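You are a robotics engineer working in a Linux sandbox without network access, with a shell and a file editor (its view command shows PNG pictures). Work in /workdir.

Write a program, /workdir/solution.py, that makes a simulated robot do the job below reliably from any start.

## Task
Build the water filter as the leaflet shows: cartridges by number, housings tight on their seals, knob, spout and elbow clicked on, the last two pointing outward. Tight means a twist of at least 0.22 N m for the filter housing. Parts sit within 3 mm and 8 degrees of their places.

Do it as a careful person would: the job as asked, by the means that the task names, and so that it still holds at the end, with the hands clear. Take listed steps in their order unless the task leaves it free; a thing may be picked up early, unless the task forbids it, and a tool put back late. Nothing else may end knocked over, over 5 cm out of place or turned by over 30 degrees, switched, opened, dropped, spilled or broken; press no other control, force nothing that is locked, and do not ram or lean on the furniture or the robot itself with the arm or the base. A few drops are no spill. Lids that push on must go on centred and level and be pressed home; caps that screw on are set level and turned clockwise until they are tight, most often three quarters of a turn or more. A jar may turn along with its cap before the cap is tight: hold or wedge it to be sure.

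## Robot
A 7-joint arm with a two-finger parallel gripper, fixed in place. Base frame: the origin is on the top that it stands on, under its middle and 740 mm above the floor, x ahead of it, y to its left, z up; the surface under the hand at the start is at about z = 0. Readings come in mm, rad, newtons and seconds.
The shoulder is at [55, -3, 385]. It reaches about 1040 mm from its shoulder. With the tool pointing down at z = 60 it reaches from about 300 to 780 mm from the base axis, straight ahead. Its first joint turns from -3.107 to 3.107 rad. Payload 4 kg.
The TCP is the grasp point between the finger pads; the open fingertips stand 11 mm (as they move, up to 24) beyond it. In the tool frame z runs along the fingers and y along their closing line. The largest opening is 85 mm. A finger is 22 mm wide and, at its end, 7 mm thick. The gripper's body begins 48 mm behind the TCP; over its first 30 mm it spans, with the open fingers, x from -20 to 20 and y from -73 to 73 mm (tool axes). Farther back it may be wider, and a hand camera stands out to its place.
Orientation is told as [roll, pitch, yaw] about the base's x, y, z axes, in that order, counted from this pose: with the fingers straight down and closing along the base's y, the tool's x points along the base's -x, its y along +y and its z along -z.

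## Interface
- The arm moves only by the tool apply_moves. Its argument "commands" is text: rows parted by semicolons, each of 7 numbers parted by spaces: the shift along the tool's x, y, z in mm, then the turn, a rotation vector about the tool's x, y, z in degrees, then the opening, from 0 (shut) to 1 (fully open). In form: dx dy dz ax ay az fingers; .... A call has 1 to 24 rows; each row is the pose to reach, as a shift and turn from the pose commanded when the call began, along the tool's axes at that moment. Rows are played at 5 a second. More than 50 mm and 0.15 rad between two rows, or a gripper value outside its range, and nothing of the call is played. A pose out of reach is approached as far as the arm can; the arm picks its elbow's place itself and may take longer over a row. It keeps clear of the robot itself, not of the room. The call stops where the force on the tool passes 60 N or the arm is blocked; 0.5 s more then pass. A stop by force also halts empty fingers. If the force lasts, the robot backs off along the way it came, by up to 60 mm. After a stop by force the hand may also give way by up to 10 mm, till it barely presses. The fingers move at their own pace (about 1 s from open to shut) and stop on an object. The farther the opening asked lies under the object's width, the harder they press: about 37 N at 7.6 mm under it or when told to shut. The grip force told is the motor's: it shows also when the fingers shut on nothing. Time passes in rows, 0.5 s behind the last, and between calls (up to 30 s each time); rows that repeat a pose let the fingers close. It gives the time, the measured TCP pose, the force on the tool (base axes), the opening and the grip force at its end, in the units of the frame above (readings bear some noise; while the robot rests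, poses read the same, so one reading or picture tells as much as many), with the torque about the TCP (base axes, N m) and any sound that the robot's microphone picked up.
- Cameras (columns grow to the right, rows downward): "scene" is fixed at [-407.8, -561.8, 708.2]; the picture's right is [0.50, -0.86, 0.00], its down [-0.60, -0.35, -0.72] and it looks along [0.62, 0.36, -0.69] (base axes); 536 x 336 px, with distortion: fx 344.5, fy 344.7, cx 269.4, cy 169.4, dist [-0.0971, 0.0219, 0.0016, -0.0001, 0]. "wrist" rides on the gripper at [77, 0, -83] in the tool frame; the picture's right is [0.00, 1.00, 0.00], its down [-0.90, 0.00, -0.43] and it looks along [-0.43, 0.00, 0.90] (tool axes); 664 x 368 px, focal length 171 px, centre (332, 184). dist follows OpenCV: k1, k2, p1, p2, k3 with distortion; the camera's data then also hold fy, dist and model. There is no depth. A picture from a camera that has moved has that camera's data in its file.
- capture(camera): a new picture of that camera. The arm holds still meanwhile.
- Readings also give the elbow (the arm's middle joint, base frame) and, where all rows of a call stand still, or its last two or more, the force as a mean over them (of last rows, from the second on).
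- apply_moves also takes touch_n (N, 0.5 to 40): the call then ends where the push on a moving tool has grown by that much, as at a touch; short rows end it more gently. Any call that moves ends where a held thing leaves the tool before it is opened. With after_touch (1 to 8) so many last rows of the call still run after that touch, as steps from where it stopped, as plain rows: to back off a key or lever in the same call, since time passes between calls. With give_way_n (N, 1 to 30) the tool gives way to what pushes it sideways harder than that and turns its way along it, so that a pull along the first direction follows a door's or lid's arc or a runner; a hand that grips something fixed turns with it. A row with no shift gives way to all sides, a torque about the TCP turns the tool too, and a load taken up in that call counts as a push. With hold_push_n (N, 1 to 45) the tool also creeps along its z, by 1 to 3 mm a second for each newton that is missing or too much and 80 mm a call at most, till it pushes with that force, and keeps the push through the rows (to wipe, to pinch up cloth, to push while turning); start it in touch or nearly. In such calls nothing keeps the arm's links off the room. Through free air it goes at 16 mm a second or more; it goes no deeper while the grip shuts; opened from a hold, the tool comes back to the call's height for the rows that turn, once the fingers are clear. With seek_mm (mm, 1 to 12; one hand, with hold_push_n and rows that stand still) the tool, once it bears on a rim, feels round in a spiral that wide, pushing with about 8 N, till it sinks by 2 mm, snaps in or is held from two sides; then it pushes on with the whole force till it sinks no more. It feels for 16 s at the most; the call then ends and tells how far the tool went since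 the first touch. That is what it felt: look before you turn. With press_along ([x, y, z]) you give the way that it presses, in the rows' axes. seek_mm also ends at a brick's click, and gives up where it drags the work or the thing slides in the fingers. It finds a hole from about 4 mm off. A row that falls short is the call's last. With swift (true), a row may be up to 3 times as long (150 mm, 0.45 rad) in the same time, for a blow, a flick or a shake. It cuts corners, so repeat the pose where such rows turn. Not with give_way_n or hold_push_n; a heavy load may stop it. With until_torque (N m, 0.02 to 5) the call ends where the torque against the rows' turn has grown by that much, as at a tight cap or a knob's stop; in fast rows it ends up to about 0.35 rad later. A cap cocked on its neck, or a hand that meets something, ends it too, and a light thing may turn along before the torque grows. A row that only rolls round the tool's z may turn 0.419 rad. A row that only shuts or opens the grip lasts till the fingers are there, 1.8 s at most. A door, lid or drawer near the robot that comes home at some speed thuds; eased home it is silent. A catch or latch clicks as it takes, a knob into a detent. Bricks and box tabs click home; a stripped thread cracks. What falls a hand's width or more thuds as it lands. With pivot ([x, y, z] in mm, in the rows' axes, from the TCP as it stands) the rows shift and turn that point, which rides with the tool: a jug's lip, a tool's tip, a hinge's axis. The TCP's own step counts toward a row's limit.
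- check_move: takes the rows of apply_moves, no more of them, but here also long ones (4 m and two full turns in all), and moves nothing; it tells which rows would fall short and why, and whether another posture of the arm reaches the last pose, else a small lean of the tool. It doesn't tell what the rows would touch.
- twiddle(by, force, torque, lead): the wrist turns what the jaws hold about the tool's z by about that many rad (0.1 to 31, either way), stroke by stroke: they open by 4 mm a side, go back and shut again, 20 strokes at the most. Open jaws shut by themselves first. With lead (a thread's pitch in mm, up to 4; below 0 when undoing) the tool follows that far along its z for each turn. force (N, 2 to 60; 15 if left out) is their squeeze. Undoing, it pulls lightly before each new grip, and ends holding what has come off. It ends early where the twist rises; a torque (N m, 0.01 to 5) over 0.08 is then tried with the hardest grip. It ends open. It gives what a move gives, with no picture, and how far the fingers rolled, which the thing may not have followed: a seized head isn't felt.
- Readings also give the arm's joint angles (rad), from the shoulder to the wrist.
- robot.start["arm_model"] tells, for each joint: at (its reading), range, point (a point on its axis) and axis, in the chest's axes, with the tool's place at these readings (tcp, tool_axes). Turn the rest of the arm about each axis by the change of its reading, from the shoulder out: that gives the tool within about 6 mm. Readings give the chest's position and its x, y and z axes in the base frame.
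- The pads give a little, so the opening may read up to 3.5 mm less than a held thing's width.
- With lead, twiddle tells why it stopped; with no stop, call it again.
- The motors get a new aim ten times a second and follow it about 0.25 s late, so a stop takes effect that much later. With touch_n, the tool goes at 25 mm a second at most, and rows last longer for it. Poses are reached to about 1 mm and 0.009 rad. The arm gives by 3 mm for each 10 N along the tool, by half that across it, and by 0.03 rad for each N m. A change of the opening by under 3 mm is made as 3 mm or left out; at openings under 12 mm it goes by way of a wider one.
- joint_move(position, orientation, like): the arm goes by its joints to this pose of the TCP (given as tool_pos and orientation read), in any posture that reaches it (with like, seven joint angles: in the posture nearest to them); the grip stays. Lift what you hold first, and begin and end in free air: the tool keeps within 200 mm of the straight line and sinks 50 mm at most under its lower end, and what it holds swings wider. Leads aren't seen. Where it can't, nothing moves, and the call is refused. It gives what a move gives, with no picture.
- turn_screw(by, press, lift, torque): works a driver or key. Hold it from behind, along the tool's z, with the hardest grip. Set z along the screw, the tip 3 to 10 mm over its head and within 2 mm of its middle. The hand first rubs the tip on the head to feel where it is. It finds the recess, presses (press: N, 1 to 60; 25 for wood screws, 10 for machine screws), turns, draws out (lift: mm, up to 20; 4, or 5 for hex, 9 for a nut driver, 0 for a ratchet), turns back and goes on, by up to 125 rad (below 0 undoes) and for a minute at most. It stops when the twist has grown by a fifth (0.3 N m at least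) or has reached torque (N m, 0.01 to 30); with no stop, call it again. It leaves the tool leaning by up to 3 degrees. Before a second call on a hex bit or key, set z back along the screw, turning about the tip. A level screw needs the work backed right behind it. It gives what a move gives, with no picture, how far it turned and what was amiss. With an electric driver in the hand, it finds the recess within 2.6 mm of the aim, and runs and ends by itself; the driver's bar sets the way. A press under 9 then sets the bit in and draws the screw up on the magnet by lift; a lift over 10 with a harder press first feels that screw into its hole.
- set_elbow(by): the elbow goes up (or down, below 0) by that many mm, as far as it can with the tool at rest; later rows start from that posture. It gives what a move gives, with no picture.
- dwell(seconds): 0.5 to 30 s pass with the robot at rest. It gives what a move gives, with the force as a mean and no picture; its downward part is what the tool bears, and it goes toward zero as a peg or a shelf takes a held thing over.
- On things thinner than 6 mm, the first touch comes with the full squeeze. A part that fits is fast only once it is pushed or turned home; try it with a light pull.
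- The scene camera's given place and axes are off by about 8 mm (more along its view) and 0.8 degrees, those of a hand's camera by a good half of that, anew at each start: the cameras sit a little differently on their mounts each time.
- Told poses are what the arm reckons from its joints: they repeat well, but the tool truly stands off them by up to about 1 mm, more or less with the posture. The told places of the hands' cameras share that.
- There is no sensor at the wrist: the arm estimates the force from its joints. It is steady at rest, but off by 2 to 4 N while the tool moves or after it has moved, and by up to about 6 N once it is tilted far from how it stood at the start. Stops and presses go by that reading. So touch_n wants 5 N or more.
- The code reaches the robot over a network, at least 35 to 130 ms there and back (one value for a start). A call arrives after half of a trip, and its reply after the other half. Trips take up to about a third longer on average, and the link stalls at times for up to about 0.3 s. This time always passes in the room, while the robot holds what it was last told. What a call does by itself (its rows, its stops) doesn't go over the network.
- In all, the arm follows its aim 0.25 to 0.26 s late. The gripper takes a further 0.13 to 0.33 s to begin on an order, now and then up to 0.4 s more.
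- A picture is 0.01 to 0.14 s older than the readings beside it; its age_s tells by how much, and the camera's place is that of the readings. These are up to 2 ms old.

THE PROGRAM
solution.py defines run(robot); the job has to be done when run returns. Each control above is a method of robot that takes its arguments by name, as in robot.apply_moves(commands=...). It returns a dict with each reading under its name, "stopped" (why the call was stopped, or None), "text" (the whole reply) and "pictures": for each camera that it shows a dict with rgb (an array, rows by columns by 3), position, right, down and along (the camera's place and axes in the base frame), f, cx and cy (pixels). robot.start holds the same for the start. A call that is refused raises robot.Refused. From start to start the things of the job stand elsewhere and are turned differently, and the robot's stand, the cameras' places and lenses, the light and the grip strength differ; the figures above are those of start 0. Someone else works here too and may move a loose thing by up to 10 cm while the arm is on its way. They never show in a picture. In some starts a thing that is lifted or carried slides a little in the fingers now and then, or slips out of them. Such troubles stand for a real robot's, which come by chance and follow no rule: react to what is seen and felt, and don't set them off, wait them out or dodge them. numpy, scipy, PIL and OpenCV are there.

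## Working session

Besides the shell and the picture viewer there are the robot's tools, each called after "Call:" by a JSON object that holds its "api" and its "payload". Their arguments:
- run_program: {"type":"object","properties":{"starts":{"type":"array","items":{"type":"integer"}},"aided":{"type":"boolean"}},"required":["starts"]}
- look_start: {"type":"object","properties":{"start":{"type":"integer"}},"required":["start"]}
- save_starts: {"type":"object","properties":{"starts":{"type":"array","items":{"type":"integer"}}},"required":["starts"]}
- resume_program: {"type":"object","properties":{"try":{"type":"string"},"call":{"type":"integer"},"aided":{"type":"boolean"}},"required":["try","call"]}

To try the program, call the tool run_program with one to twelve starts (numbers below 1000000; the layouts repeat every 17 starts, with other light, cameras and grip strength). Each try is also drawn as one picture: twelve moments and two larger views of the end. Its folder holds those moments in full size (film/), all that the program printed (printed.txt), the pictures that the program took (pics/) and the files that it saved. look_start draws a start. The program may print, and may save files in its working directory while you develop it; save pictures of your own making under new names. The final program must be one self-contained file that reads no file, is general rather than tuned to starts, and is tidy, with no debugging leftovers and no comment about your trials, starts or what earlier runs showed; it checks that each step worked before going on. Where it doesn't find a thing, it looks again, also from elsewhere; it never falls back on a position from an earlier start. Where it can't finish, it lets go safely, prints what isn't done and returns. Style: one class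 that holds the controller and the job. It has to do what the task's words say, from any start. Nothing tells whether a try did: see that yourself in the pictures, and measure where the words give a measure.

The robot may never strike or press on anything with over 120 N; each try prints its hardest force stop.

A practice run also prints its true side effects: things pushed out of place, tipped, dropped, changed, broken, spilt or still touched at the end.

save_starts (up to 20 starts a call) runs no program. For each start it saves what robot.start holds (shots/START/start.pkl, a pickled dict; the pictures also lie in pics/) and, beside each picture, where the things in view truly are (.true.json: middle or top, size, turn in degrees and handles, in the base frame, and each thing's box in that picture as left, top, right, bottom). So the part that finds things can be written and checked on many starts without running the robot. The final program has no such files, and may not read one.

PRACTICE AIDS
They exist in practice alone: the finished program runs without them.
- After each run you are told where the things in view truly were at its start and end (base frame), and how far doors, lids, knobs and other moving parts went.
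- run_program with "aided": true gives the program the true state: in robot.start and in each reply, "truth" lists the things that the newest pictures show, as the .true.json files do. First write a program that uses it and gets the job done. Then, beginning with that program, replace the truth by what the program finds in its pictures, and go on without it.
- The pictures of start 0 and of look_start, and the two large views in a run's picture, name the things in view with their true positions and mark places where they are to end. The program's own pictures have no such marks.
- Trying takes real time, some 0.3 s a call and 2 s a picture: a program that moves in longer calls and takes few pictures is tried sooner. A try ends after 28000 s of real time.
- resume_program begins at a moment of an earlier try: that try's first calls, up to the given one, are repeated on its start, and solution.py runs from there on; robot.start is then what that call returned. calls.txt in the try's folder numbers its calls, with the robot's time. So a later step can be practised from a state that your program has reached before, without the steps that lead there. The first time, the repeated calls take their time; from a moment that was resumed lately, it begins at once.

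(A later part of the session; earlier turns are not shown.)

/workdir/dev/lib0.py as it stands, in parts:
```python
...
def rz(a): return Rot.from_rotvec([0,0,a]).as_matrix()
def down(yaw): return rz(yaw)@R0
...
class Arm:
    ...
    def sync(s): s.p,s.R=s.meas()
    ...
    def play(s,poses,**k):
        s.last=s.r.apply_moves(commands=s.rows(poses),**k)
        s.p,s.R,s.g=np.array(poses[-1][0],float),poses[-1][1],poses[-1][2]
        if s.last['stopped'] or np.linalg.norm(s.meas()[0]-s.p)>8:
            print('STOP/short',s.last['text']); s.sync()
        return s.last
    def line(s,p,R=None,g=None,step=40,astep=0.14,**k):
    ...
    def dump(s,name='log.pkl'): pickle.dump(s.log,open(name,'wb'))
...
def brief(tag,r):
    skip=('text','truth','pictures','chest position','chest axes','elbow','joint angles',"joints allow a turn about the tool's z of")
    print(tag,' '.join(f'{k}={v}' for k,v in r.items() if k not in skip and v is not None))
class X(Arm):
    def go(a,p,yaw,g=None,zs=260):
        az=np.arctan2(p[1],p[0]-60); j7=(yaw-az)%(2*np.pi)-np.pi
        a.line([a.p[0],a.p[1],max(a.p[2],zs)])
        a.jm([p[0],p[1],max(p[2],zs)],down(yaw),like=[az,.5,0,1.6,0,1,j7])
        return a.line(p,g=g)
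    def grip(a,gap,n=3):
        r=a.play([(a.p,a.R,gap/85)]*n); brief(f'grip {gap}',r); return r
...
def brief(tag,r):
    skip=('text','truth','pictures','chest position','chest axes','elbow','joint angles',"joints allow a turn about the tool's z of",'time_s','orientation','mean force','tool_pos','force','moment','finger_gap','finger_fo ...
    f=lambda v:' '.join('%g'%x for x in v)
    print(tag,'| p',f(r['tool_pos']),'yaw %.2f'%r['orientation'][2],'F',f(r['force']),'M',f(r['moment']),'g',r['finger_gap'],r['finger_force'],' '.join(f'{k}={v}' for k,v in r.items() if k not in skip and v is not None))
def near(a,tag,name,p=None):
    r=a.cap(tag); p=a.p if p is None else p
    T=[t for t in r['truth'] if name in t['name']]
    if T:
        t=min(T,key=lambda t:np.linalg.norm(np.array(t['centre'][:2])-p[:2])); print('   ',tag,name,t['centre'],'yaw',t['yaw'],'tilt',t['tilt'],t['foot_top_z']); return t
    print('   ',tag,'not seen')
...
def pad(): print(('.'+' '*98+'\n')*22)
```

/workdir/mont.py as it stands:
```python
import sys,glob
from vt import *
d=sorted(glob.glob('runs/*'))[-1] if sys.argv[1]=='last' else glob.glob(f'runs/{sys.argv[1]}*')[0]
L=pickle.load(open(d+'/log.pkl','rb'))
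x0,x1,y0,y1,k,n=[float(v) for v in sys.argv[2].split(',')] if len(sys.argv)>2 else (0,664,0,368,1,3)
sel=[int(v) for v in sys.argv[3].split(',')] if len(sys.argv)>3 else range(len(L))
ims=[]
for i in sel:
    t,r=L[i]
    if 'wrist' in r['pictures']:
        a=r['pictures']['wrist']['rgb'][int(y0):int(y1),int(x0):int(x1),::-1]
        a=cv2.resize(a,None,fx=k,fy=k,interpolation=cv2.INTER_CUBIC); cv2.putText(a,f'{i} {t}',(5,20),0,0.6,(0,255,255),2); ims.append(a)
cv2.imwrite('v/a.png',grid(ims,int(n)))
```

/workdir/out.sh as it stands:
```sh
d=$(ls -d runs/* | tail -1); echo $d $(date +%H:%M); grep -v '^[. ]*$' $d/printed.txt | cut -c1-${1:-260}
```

```bash
cd /workdir; sh out.sh; python3 mont.py last 232,432,100,300,1.6,6
```

```text
runs/007_start1 04:16
z 92.0 | p 328.1 183.4 91.9 yaw 2.80 F 0.3 0.9 -0.9 M -0.17 0.06 -0.01 g 54.7 0.1 
grip 0 | p 328.1 183.4 92.3 yaw 2.80 F 0 1 -0.4 M -0.15 0.02 0 g 34.8 37.0 
z 180.0 | p 327.5 182.4 180.1 yaw 2.80 F 1.5 1.3 -2.2 M -0.25 0.28 -0.05 g 34.8 36.5 
    lift sediment [327.0, 183.0, 138.0] yaw -75.0 tilt 0 [88.0, 188.0]
z 164.0 | p 441.5 -71.2 163.3 yaw 2.79 F -0.1 0.2 -2.9 M -0.05 0.09 -0.06 g 34.8 36.9 
    over sediment [441.0, -71.0, 121.0] yaw -76.0 tilt 0 [71.0, 171.0]
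z 160.0 | p 442.5 -71.1 159.5 yaw 2.79 F 0.8 0 -1.3 M -0.14 0.18 -0.02 g 34.8 36.3 
z 156.0 | p 442.6 -70.8 155.9 yaw 2.79 F -0.1 0.8 -2 M -0.16 0.04 -0.03 g 34.8 36.8 
z 152.0 | p 442.3 -71.3 151.9 yaw 2.79 F 1.8 1.1 -1.9 M -0.28 0.28 -0.01 g 34.8 36.8 
z 148.0 | p 442.3 -71 147.7 yaw 2.79 F 0 0.8 0.1 M -0.21 0.02 -0.02 g 34.8 37.0 
z 144.0 | p 442.6 -71.1 144 yaw 2.79 F 1 0.8 -1.2 M -0.15 0.16 0 g 34.8 37.2 
z 141.0 | p 442.2 -71.4 141 yaw 2.79 F 0.2 1.3 -1.6 M -0.16 -0.04 0.06 g 34.8 36.5 
z 138.0 | p 442.7 -71.2 137.8 yaw 2.79 F 0.8 -0.2 -1.9 M -0.02 0.17 -0.08 g 34.8 36.5 
z 136.0 | p 442.2 -71.4 135.8 yaw 2.79 F -0.3 -0.1 -1.6 M -0.06 -0.02 0.02 g 34.8 37.0 
z 134.0 | p 442.1 -71.5 134.4 yaw 2.79 F 1.1 0.9 -0.2 M -0.14 0.11 0.07 g 34.8 36.9 
z 132.0 | p 442.4 -71.5 134.2 yaw 2.79 F 0.2 1.5 4.9 M -0.16 0.16 0.06 g 34.8 37.1 
z 130.0 | p 442.5 -71.5 134.2 yaw 2.79 F -0.8 1.7 9.7 M -0.15 0.22 0.07 g 34.8 37.1 
z 128.0 | p 442.5 -71.5 134.2 yaw 2.79 F -1.8 1.8 14.3 M -0.12 0.27 0.06 g 34.8 37.0 
STOP/short time_s: 108.4
tool_pos: [442.4, -71.5, 134.2]
orientation: [0.0, 0.002, 2.789]
force: [-2.5, 2.6, 18.2]
moment: [-0.18, 0.21, 0.06]
finger_gap: 34.8
finger_force: 36.7
joint angles: [-0.3, 0.641, -0.157, 2.044, 0.209, 0.471, -0.367]
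elbow: [298.1, -79.1, 723.0]
joints allow a turn about the tool's z of: [4.014, -4.363]
chest position: [-0.1, 0.0, 384.8]
chest axes: [[1.0, 0.0, 0.0003], [0.0, 1.0, 0.0], [-0.0003, 0.0, 1.0]]
z 126.0 | p 442.4 -71.5 134.2 yaw 2.79 F -2.5 2.6 18.2 M -0.18 0.21 0.06 g 34.8 36.7 
    down sediment [442.0, -72.0, 92.0] yaw -76.0 tilt 0 [42.0, 142.0]
grip 55 | p 442.4 -71.6 134.2 yaw 2.79 F 1.3 0.7 -2.5 M -0.08 0.16 0.02 g 55.7 0.1 
z 180.0 | p 441.9 -71.3 172.5 yaw 2.79 F 0.5 0.5 -1.5 M -0.13 0.04 -0.04 g 55.7 0.1 
    after sediment [442.0, -72.0, 92.0] yaw -76.0 tilt 0 [42.0, 142.0]
STOP/short time_s: 112.6
tool_pos: [441.8, -71.4, 172.0]
orientation: [0.002, 0.002, 2.789]
force: [0.4, 0.1, -1.5]
mean force: [0.41, 0.18, -1.47]
moment: [-0.09, 0.03, -0.08]
finger_gap: 55.7
finger_force: 0.1
joint angles: [-0.321, 0.555, -0.187, 2.019, 0.18, 0.583, -0.34]
elbow: [267.0, -75.0, 743.0]
joints allow a turn about the tool's z of: [4.014, -4.363]
chest position: [-0.0, 0.0, 384.8]
chest axes: [[1.0, 0.0, 0.0], [0.0, 1.0, 0.0], [0.0, 0.0, 1.0]]
z 92.0 | p 402.3 152.7 91.9 yaw 2.79 F 0.2 -0.3 -0.5 M -0.02 0.04 0.05 g 55.7 0.0 
grip 0 | p 402.3 152.7 91.9 yaw 2.79 F 0.8 0.4 -0.6 M -0.01 0.1 0.01 g 34.8 36.6 
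z 180.0 | p 401.9 152.7 179.9 yaw 2.80 F -0.1 0 -2.1 M 0.02 0.04 -0.04 g 34.8 36.9 
    lift mineral [401.0, 153.0, 138.0] yaw 132.0 tilt 0 [88.0, 188.0]
z 164.0 | p 499.9 -136.8 164.2 yaw 2.80 F 0.3 1.2 -1.8 M -0.31 0.02 0.06 g 34.8 36.6 
    over mineral [499.0, -137.0, 122.0] yaw 132.0 tilt 0 [72.0, 172.0]
z 160.0 | p 500.1 -137.2 159.2 yaw 2.80 F 1.7 0.3 -2.2 M -0.01 0.26 -0.09 g 34.8 36.8 
z 156.0 | p 499.9 -136.7 156.5 yaw 2.80 F 0.4 2.2 -1.1 M -0.15 0.12 -0.06 g 34.8 36.9 
z 152.0 | p 499.7 -136 151.6 yaw 2.80 F -1.6 2.7 -1.2 M 0.03 0.21 0 g 34.8 37.1 
z 148.0 | p 499.8 -135.9 148.2 yaw 2.80 F -0.6 2.6 -1.4 M -0.01 0.4 0.09 g 34.8 36.3 
z 144.0 | p 499.6 -136.2 144.3 yaw 2.80 F -0.8 3.5 -1.8 M 0 0.48 -0.02 g 34.8 36.6 
z 141.0 | p 499.8 -136 141 yaw 2.80 F -0.6 3.6 -0.5 M -0.01 0.32 0 g 34.8 36.7 
z 138.0 | p 499.8 -136 137.9 yaw 2.80 F -1.1 2.2 0.3 M 0.11 0.3 0.04 g 34.8 36.6 
z 136.0 | p 499.7 -136.1 136 yaw 2.80 F -0.8 2.7 0.3 M 0.01 0.38 -0.06 g 34.8 36.7 
z 134.0 | p 499.6 -135.9 134.1 yaw 2.80 F -0.8 3.1 -2.1 M 0.11 0.19 0.01 g 34.8 36.5 
z 132.0 | p 499.9 -135.9 134.1 yaw 2.80 F -2.7 4.1 3.2 M 0.05 0.3 0.02 g 34.8 36.6 
z 130.0 | p 499.8 -135.9 134.1 yaw 2.80 F -3 4.4 6.9 M 0.07 0.31 0.02 g 34.8 36.8 
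z 128.0 | p 500 -135.9 134.1 yaw 2.80 F -4.7 4.9 10.9 M 0.06 0.44 0.01 g 34.8 37.3 
STOP/short time_s: 136.0
tool_pos: [499.9, -135.9, 134.1]
orientation: [-0.002, -0.004, 2.796]
force: [-5.1, 5.4, 14.6]
moment: [0.06, 0.43, 0.0]
finger_gap: 34.8
finger_force: 36.9
joint angles: [-0.398, 0.735, -0.143, 1.794, 0.161, 0.628, -0.185]
elbow: [317.1, -114.0, 697.9]
joints allow a turn about the tool's z of: [4.014, -4.014]
chest position: [-0.1, 0.0, 384.8]
chest axes: [[1.0, 0.0, 0.0003], [0.0, 1.0, -0.0001], [-0.0003, 0.0001, 1.0]]
z 126.0 | p 499.9 -135.9 134.1 yaw 2.80 F -5.1 5.4 14.6 M 0.06 0.43 0 g 34.8 36.9 
    down mineral [499.0, -136.0, 92.0] yaw 132.0 tilt 1 [42.0, 142.0]
grip 55 | p 499.9 -136 134.2 yaw 2.79 F 1.2 1.9 -1.8 M -0.34 0.2 0.07 g 55.7 0.0 
STOP/short time_s: 139.4
tool_pos: [500.0, -137.3, 171.9]
orientation: [-0.002, 0.002, 2.794]
force: [0.7, 1.3, -1.6]
moment: [-0.17, 0.14, -0.07]
finger_gap: 55.7
finger_force: 0.1
joint angles: [-0.41, 0.661, -0.155, 1.775, 0.143, 0.716, -0.169]
elbow: [294.1, -108.0, 718.1]
joints allow a turn about the tool's z of: [4.014, -4.014]
chest position: [-0.0, 0.0, 384.8]
chest axes: [[1.0, 0.0, 0.0], [0.0, 1.0, 0.0], [0.0, 0.0, 1.0]]
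z 180.0 | p 500 -137.3 171.9 yaw 2.79 F 0.7 1.3 -1.6 M -0.17 0.14 -0.07 g 55.7 0.1 
    after mineral [498.0, -135.0, 92.0] yaw 132.0 tilt 0 [42.0, 142.0]
z 115.0 | p 441.2 -307.1 115.1 yaw -1.31 F 0.5 0.7 -0.9 M -0.19 0.11 -0.04 g 80.8 0.0 
grip 0 | p 441.3 -307 115.2 yaw -1.31 F 0.5 0.5 -1.2 M -0.18 0.14 -0.02 g 55.7 36.3 
z 270.0 | p 440.7 -306.9 270 yaw -1.31 F 0.9 0.8 -2.7 M -0.17 0.23 -0.05 g 55.7 36.2 
    lift filter housing [441.0, -307.0, 212.0] yaw -142.0 tilt 0 [155.0, 270.0]
    over filter housing [498.0, -135.0, 212.0] yaw -112.0 tilt 0 [155.0, 270.0]
z 185.0 | p 498.8 -134.9 184.7 yaw -0.78 F 1.3 -0.1 -2.5 M -0.02 0.32 0.04 g 55.7 36.3 
z 179.0 | p 499.2 -135 178.5 yaw -0.78 F 0.8 1 -3 M -0.28 0.11 -0.03 g 55.7 36.3 
z 176.0 | p 499 -134.9 176 yaw -0.78 F -0.4 0.4 -1.8 M -0.08 -0.05 0.03 g 55.7 36.5 
z 173.0 | p 498.3 -135 172.4 yaw -0.78 F 0.5 0.8 -2.8 M -0.16 0.09 -0.04 g 55.7 36.3 
z 170.0 | p 498.4 -134.9 169.6 yaw -0.78 F 1.4 0.1 -1.5 M 0.02 0.23 0.03 g 55.7 36.4 
z 167.0 | p 498.3 -134.9 168.1 yaw -0.78 F -1 0.3 0.8 M 0.05 0.1 0.02 g 55.7 36.4 
z 164.0 | p 498.3 -134.8 168 yaw -0.78 F -2.7 0.7 8 M 0.1 0.19 0.01 g 55.7 36.4 
z 161.0 | p 498.4 -134.8 168 yaw -0.78 F -4.5 1.1 14.2 M 0.13 0.24 0.01 g 55.7 36.4 
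    down filter housing [498.0, -135.0, 111.0] yaw -112.0 tilt 0 [53.0, 168.0]
turn | p 498.5 -134.8 167.8 yaw -1.28 F -3.7 2.5 10.7 M -0.18 0.21 0.05 g 55.7 36.5 
turn | p 498.6 -134.8 167.6 yaw -1.78 F -2.8 2 11.9 M -0.01 0.38 -0.01 g 55.7 36.4 
turn | p 498.7 -134.7 167.3 yaw -2.28 F -3.1 2.6 12.3 M -0.09 0.29 -0.02 g 55.7 36.6 
turn | p 498.7 -134.8 167.1 yaw -2.78 F -4.2 1.5 10.2 M 0.02 0.19 0.1 g 55.7 36.6 
turn | p 498.7 -135 166.8 yaw 3.00 F -4.5 1.7 10.4 M -0.12 0.04 0.05 g 55.7 36.7 
turn | p 498.6 -135 166.6 yaw 2.50 F -3 3.1 10.5 M -0.29 0.2 0.03 g 55.7 36.1 
turn | p 498.5 -135.1 166.4 yaw 2.00 F -2.8 2.3 9.5 M -0.18 0.16 -0.09 g 55.7 36.0 
turn | p 498.3 -135.1 166.1 yaw 1.50 F -3.3 2 10.6 M -0.11 -0.04 0.03 g 55.7 36.0 
turn | p 498.3 -135 165.6 yaw 1.00 F -2.4 1.4 7.9 M -0.03 0.15 0.07 g 55.7 36.8 
turn | p 498.2 -134.9 165.3 yaw 0.50 F -2.1 2 8 M -0.23 0.1 0.03 g 55.7 35.9 
    turned filter housing [498.0, -135.0, 108.0] yaw -38.0 tilt 0 [51.0, 166.0]
grip 75 | p 498.1 -134.9 165.3 yaw 0.50 F 0.5 0.9 -0.9 M -0.2 0.03 0 g 75.2 0.1 
z 220.0 | p 498.8 -134.9 220.6 yaw 0.50 F 0.4 1.2 -1.9 M -0.23 0.09 -0.1 g 75.2 0.1 
    after filter housing [498.0, -135.0, 108.0] yaw -38.0 tilt 0 [51.0, 166.0]
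z 115.0 | p 653.1 -259 115.3 yaw -1.31 F 1.6 0 -0.6 M -0.04 0.38 -0.03 g 80.4 0.0 
grip 0 | p 652.7 -259.5 115 yaw -1.31 F 0.1 0.2 -1 M -0.12 0.1 -0.06 g 55.7 36.5 
z 270.0 | p 653.4 -258.9 270.6 yaw -1.31 F -0.6 0.3 -2.4 M -0.11 -0.04 -0.02 g 55.7 36.6 
    lift filter housing [653.0, -259.0, 213.0] yaw -44.0 tilt 0 [156.0, 271.0]
    over filter housing [466.0, -96.0, 225.0] yaw -10.0 tilt 42 [157.0, 293.0]
STOP/short time_s: 210.3
tool_pos: [441.5, -73.8, 249.2]
orientation: [-0.01, 0.0, -0.794]
force: [-2.5, 0.1, -1.3]
moment: [-0.26, 0.14, -0.23]
finger_gap: 55.3
finger_force: 35.1
joint angles: [-0.161, 0.391, 0.035, 1.932, -0.007, 0.824, 2.546]
elbow: [218.0, -31.0, 773.9]
joints allow a turn about the tool's z of: [6.283, -1.745]
chest position: [-0.0, 0.0, 384.8]
chest axes: [[1.0, 0.0, 0.0], [0.0, 1.0, 0.0], [0.0, 0.0, 1.0]]
stopped in row 6: the force on the tool changed by as much as was asked; the commanded pose now lies on the row's line, as far along as the tool got
z 185.0 | p 441.5 -73.8 249.2 yaw -0.79 F -2.5 0.1 -1.3 M -0.26 0.14 -0.23 g 55.3 35.1 stopped=stopped in row 6: the force on the tool changed by as much as was asked; the commanded pose now lies on the row's line, as far along as the tool got stopped in row 6
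STOP/short time_s: 214.9
tool_pos: [434.5, -64.9, 217.7]
orientation: [-0.012, 0.021, -0.794]
force: [-21.3, 18.1, 22.7]
moment: [-0.32, 0.51, -0.56]
finger_gap: 55.3
finger_force: 36.5
joint angles: [-0.161, 0.445, 0.021, 1.981, -0.016, 0.74, 2.539]
elbow: [238.1, -33.9, 764.0]
joints allow a turn about the tool's z of: [6.283, -1.571]
chest position: [-0.1, 0.1, 384.8]
chest axes: [[1.0, 0.0, 0.0004], [0.0, 1.0, -0.0001], [-0.0004, 0.0001, 1.0]]
STOP/short time_s: 218.7
tool_pos: [447.3, -77.9, 183.0]
orientation: [0.002, -0.014, -0.792]
force: [-15.1, 11.5, 26.6]
moment: [-0.48, 0.28, -0.46]
finger_gap: 53.2
finger_force: 37.3
joint angles: [-0.183, 0.524, 0.017, 2.005, -0.005, 0.6, 2.553]
elbow: [266.1, -44.0, 749.0]
joints allow a turn about the tool's z of: [6.283, -1.571]
chest position: [-0.2, 0.0, 384.8]
chest axes: [[1.0, 0.0, 0.0005], [0.0, 1.0, -0.0001], [-0.0005, 0.0001, 1.0]]
z 179.0 | p 447.3 -77.9 183 yaw -0.79 F -15.1 11.5 26.6 M -0.48 0.28 -0.46 g 53.2 37.3 
    down filter housing [465.0, -96.0, 171.0] yaw 7.0 tilt 72 [119.0, 223.0]
```

View /workdir/v/a.png

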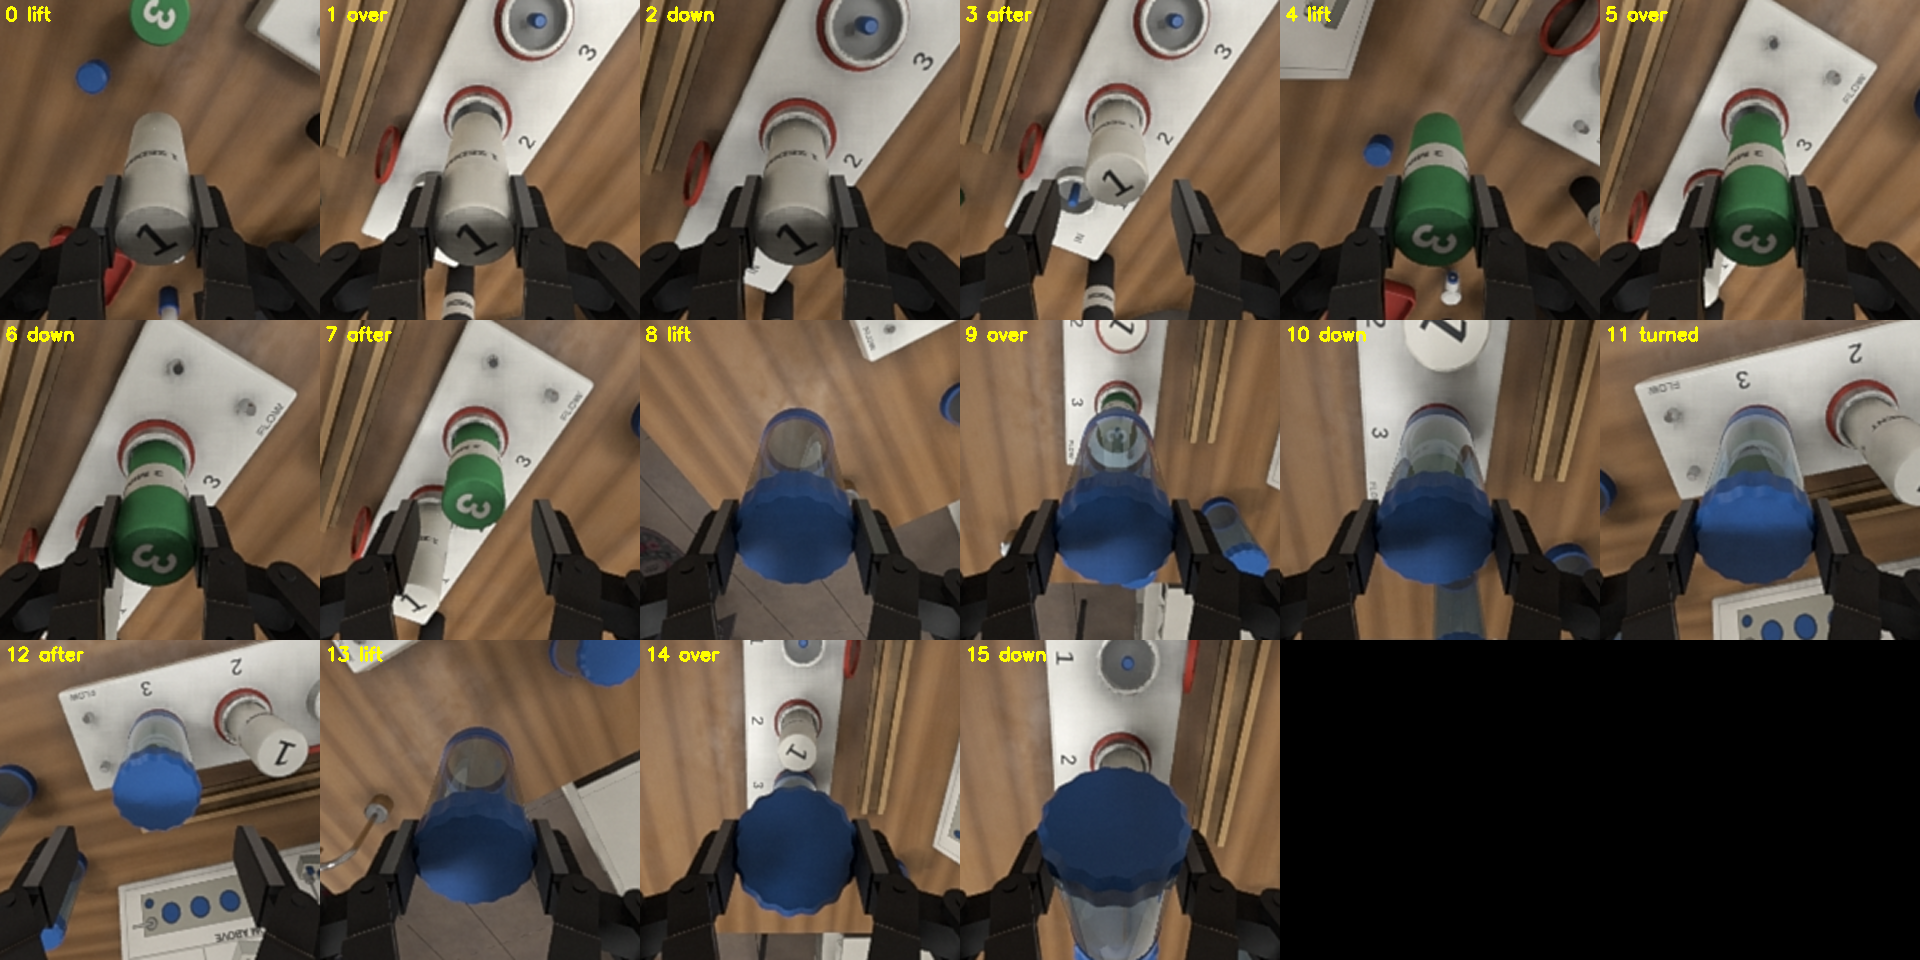

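```bash
cd /workdir; grep -n -e capture -e joint runs/007_start1/calls.txt | tail -8; sed -i "s/if s.last\['stopped'\] or np.linalg.norm(s.meas()\[0\]-s.p)>8:/if s.last['stopped'] or 'out of reach' in s.last['text']:/; s/print('STOP\/short',s.last\['text'\]); s.sync()/s.sync()/" dev/lib0.py; cat > dev/e5.py <<'E'
def run(robot):
    a=X(robot)
    bc=np.array([436.3,-76.7,0]); by=np.radians(-48.5); Rb=rz(by)
    name='filter housing'; n=bc+Rb@[85,8,0]
    done=False
    for k in range(3):
        a.go([n[0],n[1],200],np.radians(-30),g=75/85,zs=200); a.z(165); a.grip(0); a.z(162)
        for i in range(22):
            r=a.line(a.p-[0,0,.12],rz(-0.25)@a.R,astep=0.13)
            if i%4==0 or abs(r['moment'][2])>0.12 or 'sound' in r['text']: brief('turn %d'%i,r)
            if abs(r['moment'][2])>0.45: done=True; break
        a.near('turned',name); a.near('turned','base')
        a.grip(75); a.z(220); a.near('after',name)
        if done: break
    def press(name,z0,zs):
        for z in zs:
            r=a.z(z+z0,step=2)
            if r['force'][2]>33: break
        a.near('down',name)
    name='flow knob'
    a.go([371,231,130],np.radians(-100),g=45/85,zs=200); a.z(32,step=20); a.grip(0); a.z(230); a.near('lift',name)
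    n=bc+Rb@[146,-26.5,0]
    a.go([n[0],n[1],200],by+np.pi,zs=230); a.z(32+60,step=5,touch_n=8); a.near('over',name)
    press(name,32,(55,52,49,46,44,42,40,38,36,34,32,30,28))
    a.grip(40); a.z(200); a.near('after',name)
    name='gooseneck spout'; sy=np.radians(-152); f=np.array([529,-436,0])+rz(sy)@[-19.5,0,0]
    g=f+rz(sy)@[5,0,0]
    a.go([g[0],g[1],170],sy+np.pi,g=40/85,zs=200); a.z(115,step=20); a.grip(0); a.near('grip',name); a.z(220); a.near('lift',name)
    n=bc+Rb@[146+5,26,0]
    a.line([n[0],n[1],220],down(by+np.pi),step=20); a.z(115+60,step=5,touch_n=8); a.near('over',name)
    press(name,115,(55,52,49,46,44,42,40,38,36,34,32,30,28))
    a.grip(30); a.z(230); a.near('after',name); a.near('after','base')
    a.dump(); pad()
E
sed -i "s/def pad(): .*/def pad(): print('.'*2100)/" dev/lib0.py; cat dev/lib0.py dev/e5.py > solution.py
```

```text
145:145 157.2 s capture
154:154 168.3 s capture
165:165 182.1 s capture
168:168 185.3 s capture
170:170 198.2 s joint_move
175:175 205.3 s capture
177:177 208.5 s capture
181:181 218.8 s capture
```

Call:
{"api": "resume_program", "payload": {"try": "007_start1", "call": 168, "aided": true}}

```text
start 1: the program ran to its end; ended at 322 s after 105 calls; force stops 0; side effects: none; picture: runs/008_start1/film.png
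truly, at the start (base frame, mm): water filter base middle [436.0, -77.0, 34.0], turned -49.0 degrees; housing seal middle [473.0, 58.0, 19.0], turned -46.0 degrees; sediment cartridge middle [328.0, 183.0, 50.0], turned -75.0 degrees; housing seal middle [535.0, -7.0, 19.0], turned -46.0 degrees; carbon cartridge middle [238.0, 28.0, 50.0], turned 37.0 degrees; housing seal middle [598.0, -72.0, 19.0], turned -46.0 degrees; mineral cartridge middle [402.0, 153.0, 50.0], turned 132.0 degrees; filter housing middle [441.0, -307.0, 58.0], turned -142.0 degrees; filter housing middle [653.0, -259.0, 58.0], turned -44.0 degrees; filter housing middle [742.0, -153.0, 58.0], turned -17.0 degrees; gooseneck spout middle [529.0, -436.0, 65.0], turned -152.0 degrees; inlet elbow middle [154.0, 224.0, 18.0], turned 155.0 degrees; flow knob middle [371.0, 231.0, 13.0], turned -34.0 degrees; seal rest middle [535.0, -7.0, 8.0], turned -46.0 degrees; leaflet middle [667.0, 147.0, 133.0], turned -45.0 degrees
truly, at the end (base frame, mm): water filter base middle [437.0, -76.0, 34.0], turned -48.0 degrees; housing seal middle [432.0, 25.0, 27.0], turned -48.0 degrees; sediment cartridge middle [443.0, -71.0, 92.0], turned -74.0 degrees; housing seal middle [443.0, -70.0, 45.0], turned -46.0 degrees; carbon cartridge middle [238.0, 28.0, 50.0], turned 37.0 degrees; mineral cartridge middle [499.0, -134.0, 92.0], turned 132.0 degrees; filter housing middle [499.0, -134.0, 104.0], turned -124.0 degrees; filter housing middle [653.0, -259.0, 58.0], turned -44.0 degrees; filter housing middle [742.0, -153.0, 58.0], turned -17.0 degrees; gooseneck spout middle [566.0, -183.0, 107.0], turned -48.0 degrees; inlet elbow middle [154.0, 224.0, 18.0], turned 155.0 degrees; flow knob middle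 [514.0, -203.0, 56.0], turned -170.0 degrees; seal rest middle [535.0, -7.0, 8.0], turned -46.0 degrees; leaflet middle [667.0, 147.0, 133.0], turned -45.0 degrees
36.7 
    down gooseneck spout [567.0, -183.0, 107.0] yaw -48.0 tilt 0 [42.0, 173.0]
grip 30 | p 556.8 -171.7 159.9 yaw 2.29 F 1.7 1 -1.4 M -0.18 0.26 -0.02 g 30.4 0.1 
z 230.0 | p 555.2 -172.8 230.1 yaw 2.29 F -0.5 0.4 -2 M -0.13 0.08 -0.07 g 30.4 0.0 
    after gooseneck spout [566.0, -183.0, 107.0] yaw -48.0 tilt 0 [42.0, 173.0]
    after base [437.0, -76.0, 34.0] yaw -48.0 tilt 0 [0.0, 68.0]
............................................................................................................................................................................................................................................................................................................................................................................................................................................................................................................................................................................................................................................................................................................................................................................................................................................................................................................................................................................................................................................................................................................................................................................................................................................................................................................................................................................................................................................................................................................................................................................................................................................................................................................................................................................................................................................................................................................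........................................................................................................................................................................................................................................................................
```

```bash
cd /workdir; sh out.sh 170; python3 mont.py last 232,432,100,300,1.6,6
```

```text
runs/008_start1 04:20
z 165.0 | p 499.4 -135.2 165 yaw -0.53 F 0.5 1.9 -1.4 M -0.26 0.16 -0.11 g 75.2 0.1 
grip 0 | p 498 -134.9 164.7 yaw -0.53 F 1.4 1.4 -0.1 M -0.26 0.11 -0.01 g 56.0 36.2 
z 162.0 | p 498.1 -134.9 164.6 yaw -0.53 F -2.2 1.9 6.5 M -0.22 0.11 -0.01 g 56.0 36.2 
turn 0 | p 498.1 -134.8 164.5 yaw -0.77 F -2 1.1 4.5 M -0.1 0.15 0.07 g 56.0 36.1 
turn 4 | p 498.6 -134.7 164 yaw -1.77 F -2.3 0.7 5.5 M 0.1 0.18 -0.15 g 56.0 36.1 
turn 8 | p 498.9 -135 163.5 yaw -2.77 F -2.6 1 5 M -0.08 0.09 -0.05 g 56.0 36.0 
turn 10 | p 498.8 -135.1 163.2 yaw 3.01 F -1.2 -1.2 3 M 0.76 0.02 -0.16 g 56.0 36.6 
turn 12 | p 498.9 -135.3 161.9 yaw 2.51 F -0.1 -2 -1.4 M 0.96 -0.5 -0.14 g 55.7 36.0 
turn 14 | p 498.4 -135.3 161.8 yaw 2.01 F 1.7 -0.3 1.9 M -0.11 0.95 -0.13 g 55.7 36.0 
turn 16 | p 498.1 -135.4 161.5 yaw 1.51 F 0.3 -0.9 -0.4 M -0.12 -0.5 0.07 g 55.7 36.4 
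turn 20 | p 497.8 -135.3 160.6 yaw 0.52 F -4.3 1 7.2 M -0.23 0.16 -0.09 g 55.7 36.0 
    turned filter housing [498.0, -135.0, 105.0] yaw -40.0 tilt 0 [48.0, 163.0]
    turned base [436.0, -77.0, 34.0] yaw -49.0 tilt 0 [0.0, 68.0]
grip 75 | p 497.8 -135.2 160.3 yaw 0.26 F 0.1 0.7 -0.3 M -0.21 -0.01 -0.01 g 75.6 0.0 
z 220.0 | p 498.7 -134.6 220.9 yaw 0.26 F -1.1 0.9 -1.5 M -0.15 -0.11 -0.01 g 75.6 0.0 
    after filter housing [498.0, -135.0, 105.0] yaw -40.0 tilt 0 [48.0, 163.0]
z 165.0 | p 499.3 -135 164.8 yaw -0.53 F -0.2 0.2 -1.3 M -0.05 -0.01 -0.08 g 75.6 0.0 
grip 0 | p 499 -135 164.9 yaw -0.53 F 2 4 -2.8 M -0.24 0.19 0.03 g 55.7 35.5 
z 162.0 | p 499 -134.9 164.7 yaw -0.53 F 0.3 1.7 4.4 M -0.25 0.15 0.01 g 55.7 35.2 
turn 0 | p 499 -135 164.3 yaw -0.76 F 0.7 0.1 4.1 M -0.72 1.04 0.17 g 55.7 35.6 
turn 1 | p 499.1 -135.7 163.5 yaw -1.00 F -0.1 0.4 2.9 M -0.13 0.06 0.7 g 55.7 35.4 
    turned filter housing [498.0, -135.0, 104.0] yaw -125.0 tilt 0 [47.0, 162.0]
    turned base [436.0, -77.0, 34.0] yaw -49.0 tilt 0 [0.0, 68.0]
grip 75 | p 498.1 -135 161.7 yaw -1.02 F 2.2 0.1 0.2 M -0.16 0.48 -0.05 g 75.6 0.1 
z 220.0 | p 498.9 -134.7 219.9 yaw -1.02 F 0.6 1.2 -0.8 M -0.22 0.08 -0.08 g 75.6 0.0 
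    after filter housing [498.0, -135.0, 104.0] yaw -125.0 tilt 0 [47.0, 162.0]
z 32.0 | p 371.6 231.7 31.5 yaw -1.75 F -0.2 1.9 -1.3 M -0.25 0.1 -0.02 g 45.6 0.0 
grip 0 | p 370.5 230.9 31.9 yaw -1.75 F -0.1 1.8 -0.7 M -0.29 0 -0.13 g 27.6 36.6 
z 230.0 | p 371.3 230.8 230.6 yaw -1.75 F -0.4 0.4 -1.6 M -0.05 -0.06 -0.11 g 27.6 36.5 
    lift flow knob [371.0, 231.0, 212.0] yaw -34.0 tilt 0 [199.0, 225.0]
z 92.0 | p 512.8 -204.1 91.9 yaw 2.29 F 1.1 -0.5 -0.9 M 0.01 0.15 0.04 g 27.6 36.5 
    over flow knob [513.0, -204.0, 73.0] yaw -163.0 tilt 0 [60.0, 86.0]
z 87.0 | p 513.3 -203.7 87 yaw 2.29 F 0.8 1.6 -1.1 M -0.27 0.15 -0.06 g 27.6 37.2 
z 84.0 | p 513.3 -204 84.1 yaw 2.29 F 1 0.6 -1.8 M -0.1 0.18 -0.09 g 27.6 36.9 
z 81.0 | p 513.1 -203.9 80.7 yaw 2.29 F 0.7 -0.2 -1.4 M -0.04 0.1 -0.02 g 27.6 36.9 
z 78.0 | p 513.2 -203.8 79.1 yaw 2.29 F -0.9 1.3 0.5 M -0.09 0.03 -0.08 g 27.6 36.4 
z 76.0 | p 513 -203.9 78.9 yaw 2.29 F -2.5 3.3 5.7 M -0.03 -0.02 -0.05 g 27.6 36.9 
z 74.0 | p 512.8 -203.9 78.6 yaw 2.30 F -4.7 4.8 11.9 M 0.1 0.04 0.09 g 27.6 36.9 
z 72.0 | p 512.7 -204 78.3 yaw 2.30 F -5.6 6.8 16.9 M 0.34 -0.01 0.07 g 27.6 36.2 
z 70.0 | p 513.2 -204 78.5 yaw 2.30 F -1.6 0.8 8.6 M 0.19 0.57 -0.07 g 27.6 37.0 
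z 68.0 | p 512.9 -203.9 78 yaw 2.30 F -9.9 4.8 22.3 M -0.49 -0.03 -0.06 g 27.6 37.3 
z 66.0 | p 513.1 -204.1 77.8 yaw 2.30 F -4.4 8.6 24.1 M 0.47 0.43 -0.06 g 27.6 37.1 
z 64.0 | p 513.9 -204 78.1 yaw 2.30 F -6.6 4 28.2 M 1.08 0.19 0.02 g 27.6 36.7 
z 62.0 | p 514.4 -205.1 76.4 yaw 2.30 F -6.2 -2.2 30.3 M 3.55 0.55 0.35 g 27.6 36.8 
z 60.0 | p 514.8 -205.5 75.5 yaw 2.31 F -8.9 0.9 26 M 0.86 -0.64 0.55 g 27.6 36.4 
    down flow knob [514.0, -204.0, 56.0] yaw -167.0 tilt 4 [42.0, 70.0]
grip 40 | p 512.9 -207.6 65.2 yaw 2.30 F -2.9 -5.2 10.4 M 0.71 0.18 0.13 g 40.9 0.1 
z 200.0 | p 513.1 -203.5 199.8 yaw 2.30 F 0.9 -0.7 -2.5 M 0.1 0.16 -0.03 g 40.5 0.1 
    after flow knob [514.0, -203.0, 56.0] yaw -170.0 tilt 0 [43.0, 69.0]
z 115.0 | p 542.4 -429.7 115.6 yaw 0.49 F -0.2 0.9 -0.4 M -0.19 -0.02 -0.08 g 40.5 0.0 
grip 0 | p 541.5 -429.3 114.6 yaw 0.49 F 1.9 1.4 -0.8 M -0.1 0.23 0.06 g 8.4 36.5 
    grip gooseneck spout [529.0, -436.0, 65.0] yaw -152.0 tilt 0 [0.0, 130.0]
z 220.0 | p 541 -428.9 219.9 yaw 0.49 F 1.3 -0.1 -3 M -0.03 0.39 0.03 g 8.4 36.8 
    lift gooseneck spout [528.0, -436.0, 171.0] yaw -152.0 tilt 0 [106.0, 236.0]
z 175.0 | p 555.7 -172.6 174.3 yaw 2.29 F -0.5 0 -3.9 M 0.02 0 -0.1 g 8.4 36.7 
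    over gooseneck spout [565.0, -183.0, 121.0] yaw -49.0 tilt 1 [56.0, 187.0]
z 170.0 | p 556.9 -172.7 170.2 yaw 2.29 F 0.1 0.2 -2.3 M 0.03 -0.02 -0.01 g 8.4 37.0 
z 167.0 | p 556 -172.2 167 yaw 2.29 F 1.3 1.8 -1.6 M -0.2 -0.16 0.1 g 8.4 36.8 
z 164.0 | p 556.3 -172.3 164.1 yaw 2.29 F 0.9 1.4 -1.8 M -0.18 0.04 0.02 g 8.4 37.2 
z 161.0 | p 556.3 -172.5 161.4 yaw 2.29 F 0.9 0.7 -0.8 M -0.11 0.3 -0.14 g 8.4 36.8 
z 159.0 | p 556.2 -172.3 161.3 yaw 2.29 F 1.2 1.1 1.5 M -0.13 0.33 -0.13 g 8.4 36.7 
z 157.0 | p 556.4 -172.3 161.2 yaw 2.29 F -1 1.6 4.4 M -0.14 0.15 -0.03 g 8.4 37.0 
z 155.0 | p 556.6 -172.4 161.2 yaw 2.29 F -2 1.7 8.3 M -0.1 0.21 -0.02 g 8.4 36.9 
z 153.0 | p 557.1 -172.1 160.9 yaw 2.29 F -2.8 2 11.8 M -0.06 0.27 -0.02 g 8.4 36.8 
z 151.0 | p 557.3 -172.2 160.8 yaw 2.29 F -2.9 1.7 13.5 M 0.05 0.35 -0.03 g 8.4 36.4 
z 149.0 | p 557.6 -172.3 160.9 yaw 2.30 F -3.4 1.8 16.5 M 0.12 0.46 -0.01 g 8.4 36.9 
z 147.0 | p 557.4 -172.1 160.1 yaw 2.30 F -3.2 2.9 18.9 M 0.04 0.45 0 g 8.4 36.5 heard=snap
z 145.0 | p 557.4 -172.1 160.1 yaw 2.30 F -5.6 3.1 22.4 M 0.03 0.46 0.02 g 8.4 36.4 
z 143.0 | p 557.4 -172.1 160 yaw 2.30 F -7 3.4 26 M 0.04 0.48 0.01 g 8.4 36.7 
    down gooseneck spout [567.0, -183.0, 107.0] yaw -48.0 tilt 0 [42.0, 173.0]
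grip 30 | p 556.8 -171.7 159.9 yaw 2.29 F 1.7 1 -1.4 M -0.18 0.26 -0.02 g 30.4 0.1 
z 230.0 | p 555.2 -172.8 230.1 yaw 2.29 F -0.5 0.4 -2 M -0.13 0.08 -0.07 g 30.4 0.0 
    after gooseneck spout [566.0, -183.0, 107.0] yaw -48.0 tilt 0 [42.0, 173.0]
    after base [437.0, -76.0, 34.0] yaw -48.0 tilt 0 [0.0, 68.0]
```

View /workdir/v/a.png

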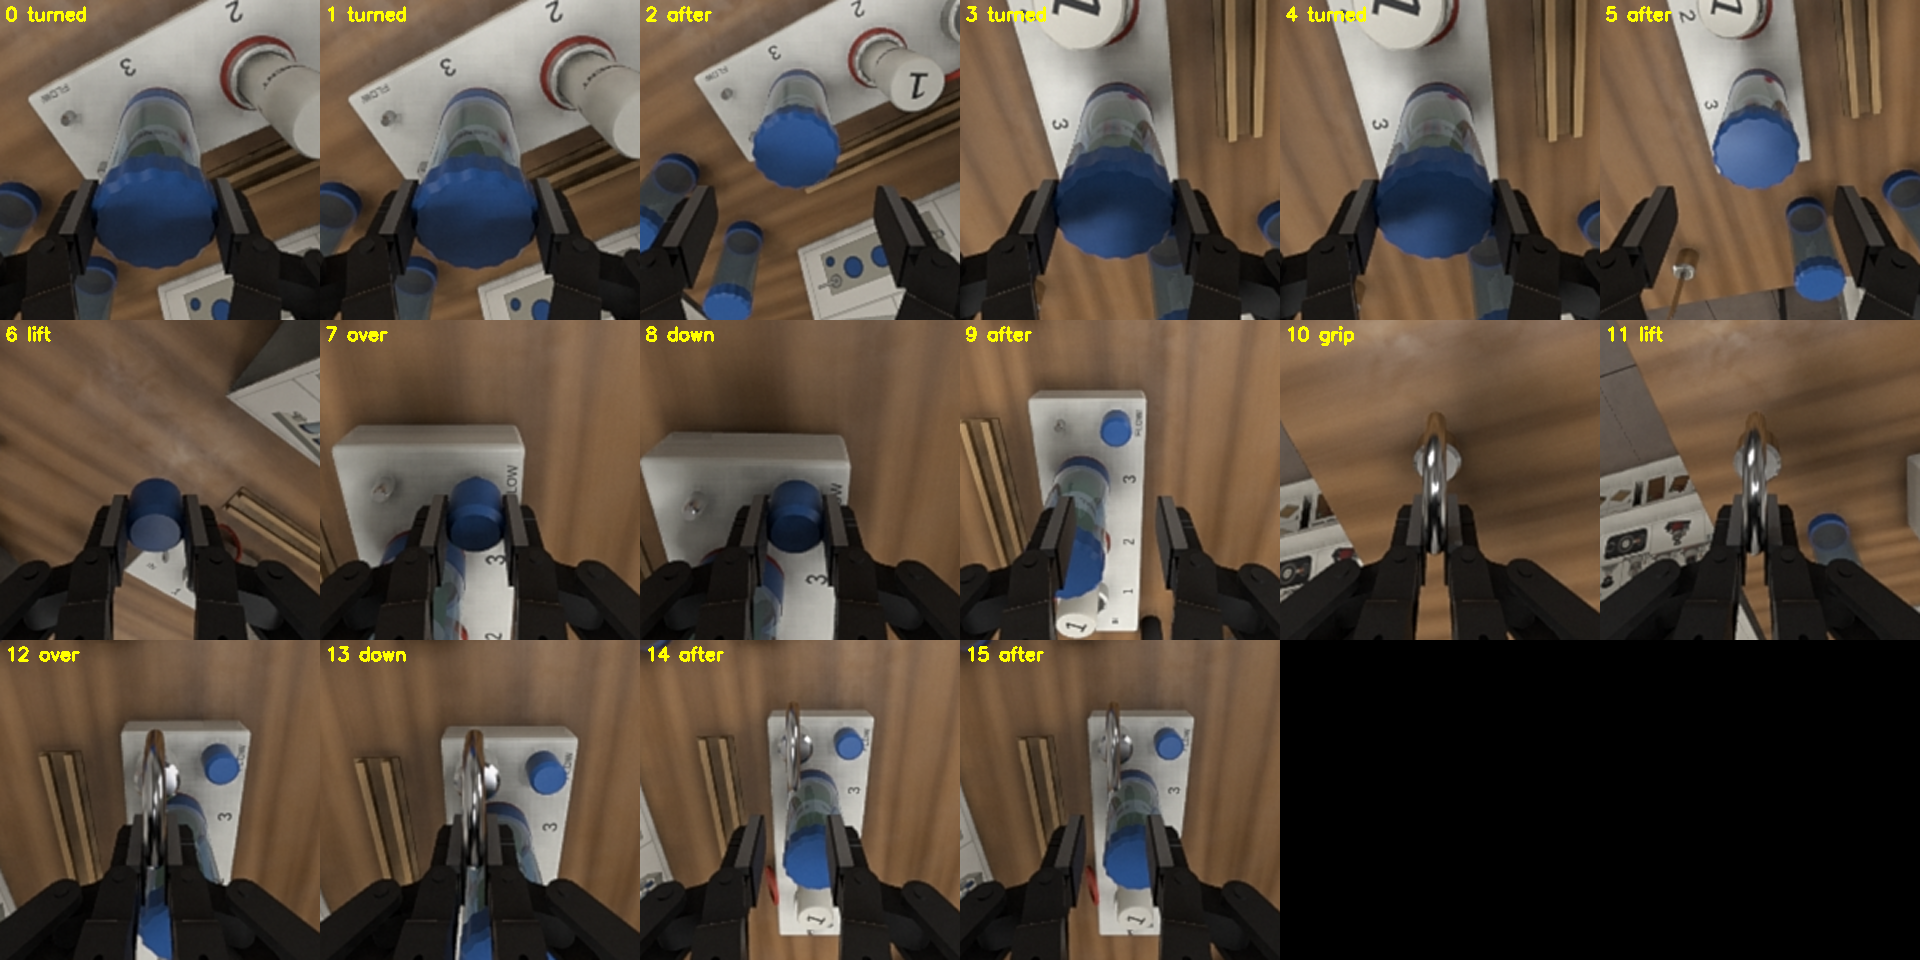

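```bash
cd /workdir; sed -i "s/def pad(): .*/def pad(): pass/" dev/lib0.py; cat > dev/e6.py <<'E'
import sys
def run(robot):
    sys.stdout=open('o.txt','w',buffering=1)
    a=X(robot); a.g=0
    bc=np.array([436.3,-76.7,0]); by=np.radians(-48.5); Rb=rz(by)
    name='filter housing'; n=bc+Rb@[85,8,0]
    a.p[2]=161; a.z(167)
    for k in range(4):
        t=time.time(); r=robot.twiddle(by=5,force=15,torque=0.35,lead=3); a.last=r; brief('tw %.1f %.1f'%(r['time_s'],time.time()-t),r); a.near('turned',name); a.near('turned','base')
    a.sync(); a.grip(75); a.z(220)
    name='flow knob'
    a.go([371,231,130],np.radians(-100),g=45/85,zs=200); a.z(36,step=20); a.grip(0); a.z(230); a.near('lift',name)
    n=bc+Rb@[146,-26.5,0]
    a.go([n[0],n[1],200],by+np.pi,zs=230); a.z(36+60,step=5,touch_n=8); a.near('over',name)
    a.z(36+49,step=3); a.grip(36); a.near('open',name); a.z(105); a.grip(0); a.near('open',name)
    for z in (70,68,66,64,62,60,58,56):
        r=a.z(z+24.7,step=2)
    a.z(130); a.near('after',name); a.near('after','base')
    a.dump(); pad()
E
cat dev/lib0.py dev/e6.py > solution.py; cat > out.sh <<'E'
d=$(ls -d runs/* | tail -1); echo $d $(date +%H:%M); cat $d/o.txt | cut -c1-${1:-260}
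E
```

```text
(no output)
```

Call:
{"api": "resume_program", "payload": {"try": "007_start1", "call": 154, "aided": true}}

```text
start 1: the program ran to its end; ended at 289 s after 45 calls; force stops 0; side effects: none; picture: runs/009_start1/film.png
truly, at the start (base frame, mm): water filter base middle [436.0, -77.0, 34.0], turned -49.0 degrees; housing seal middle [473.0, 58.0, 19.0], turned -46.0 degrees; sediment cartridge middle [328.0, 183.0, 50.0], turned -75.0 degrees; housing seal middle [535.0, -7.0, 19.0], turned -46.0 degrees; carbon cartridge middle [238.0, 28.0, 50.0], turned 37.0 degrees; housing seal middle [598.0, -72.0, 19.0], turned -46.0 degrees; mineral cartridge middle [402.0, 153.0, 50.0], turned 132.0 degrees; filter housing middle [441.0, -307.0, 58.0], turned -142.0 degrees; filter housing middle [653.0, -259.0, 58.0], turned -44.0 degrees; filter housing middle [742.0, -153.0, 58.0], turned -17.0 degrees; gooseneck spout middle [529.0, -436.0, 65.0], turned -152.0 degrees; inlet elbow middle [154.0, 224.0, 18.0], turned 155.0 degrees; flow knob middle [371.0, 231.0, 13.0], turned -34.0 degrees; seal rest middle [535.0, -7.0, 8.0], turned -46.0 degrees; leaflet middle [667.0, 147.0, 133.0], turned -45.0 degrees
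truly, at the end (base frame, mm): water filter base middle [436.0, -77.0, 34.0], turned -49.0 degrees; sediment cartridge middle [442.0, -72.0, 92.0], turned -82.0 degrees; housing seal middle [441.0, -72.0, 45.0], turned -46.0 degrees; carbon cartridge middle [238.0, 28.0, 50.0], turned 37.0 degrees; housing seal middle [498.0, -135.0, 44.0], turned -49.0 degrees; mineral cartridge middle [498.0, -136.0, 92.0], turned 132.0 degrees; filter housing middle [498.0, -136.0, 104.0], turned -121.0 degrees; filter housing middle [653.0, -259.0, 58.0], turned -44.0 degrees; filter housing middle [742.0, -153.0, 58.0], turned -17.0 degrees; gooseneck spout middle [529.0, -436.0, 65.0], turned -152.0 degrees; inlet elbow middle [154.0, 224.0, 18.0], turned 155.0 degrees; flow knob middle [512.0, -205.0, 55.0], turned -163.0 degrees; seal rest middle [535.0, -7.0, 8.0], turned -46.0 degrees; leaflet middle [667.0, 147.0, 133.0], turned -45.0 degrees
```

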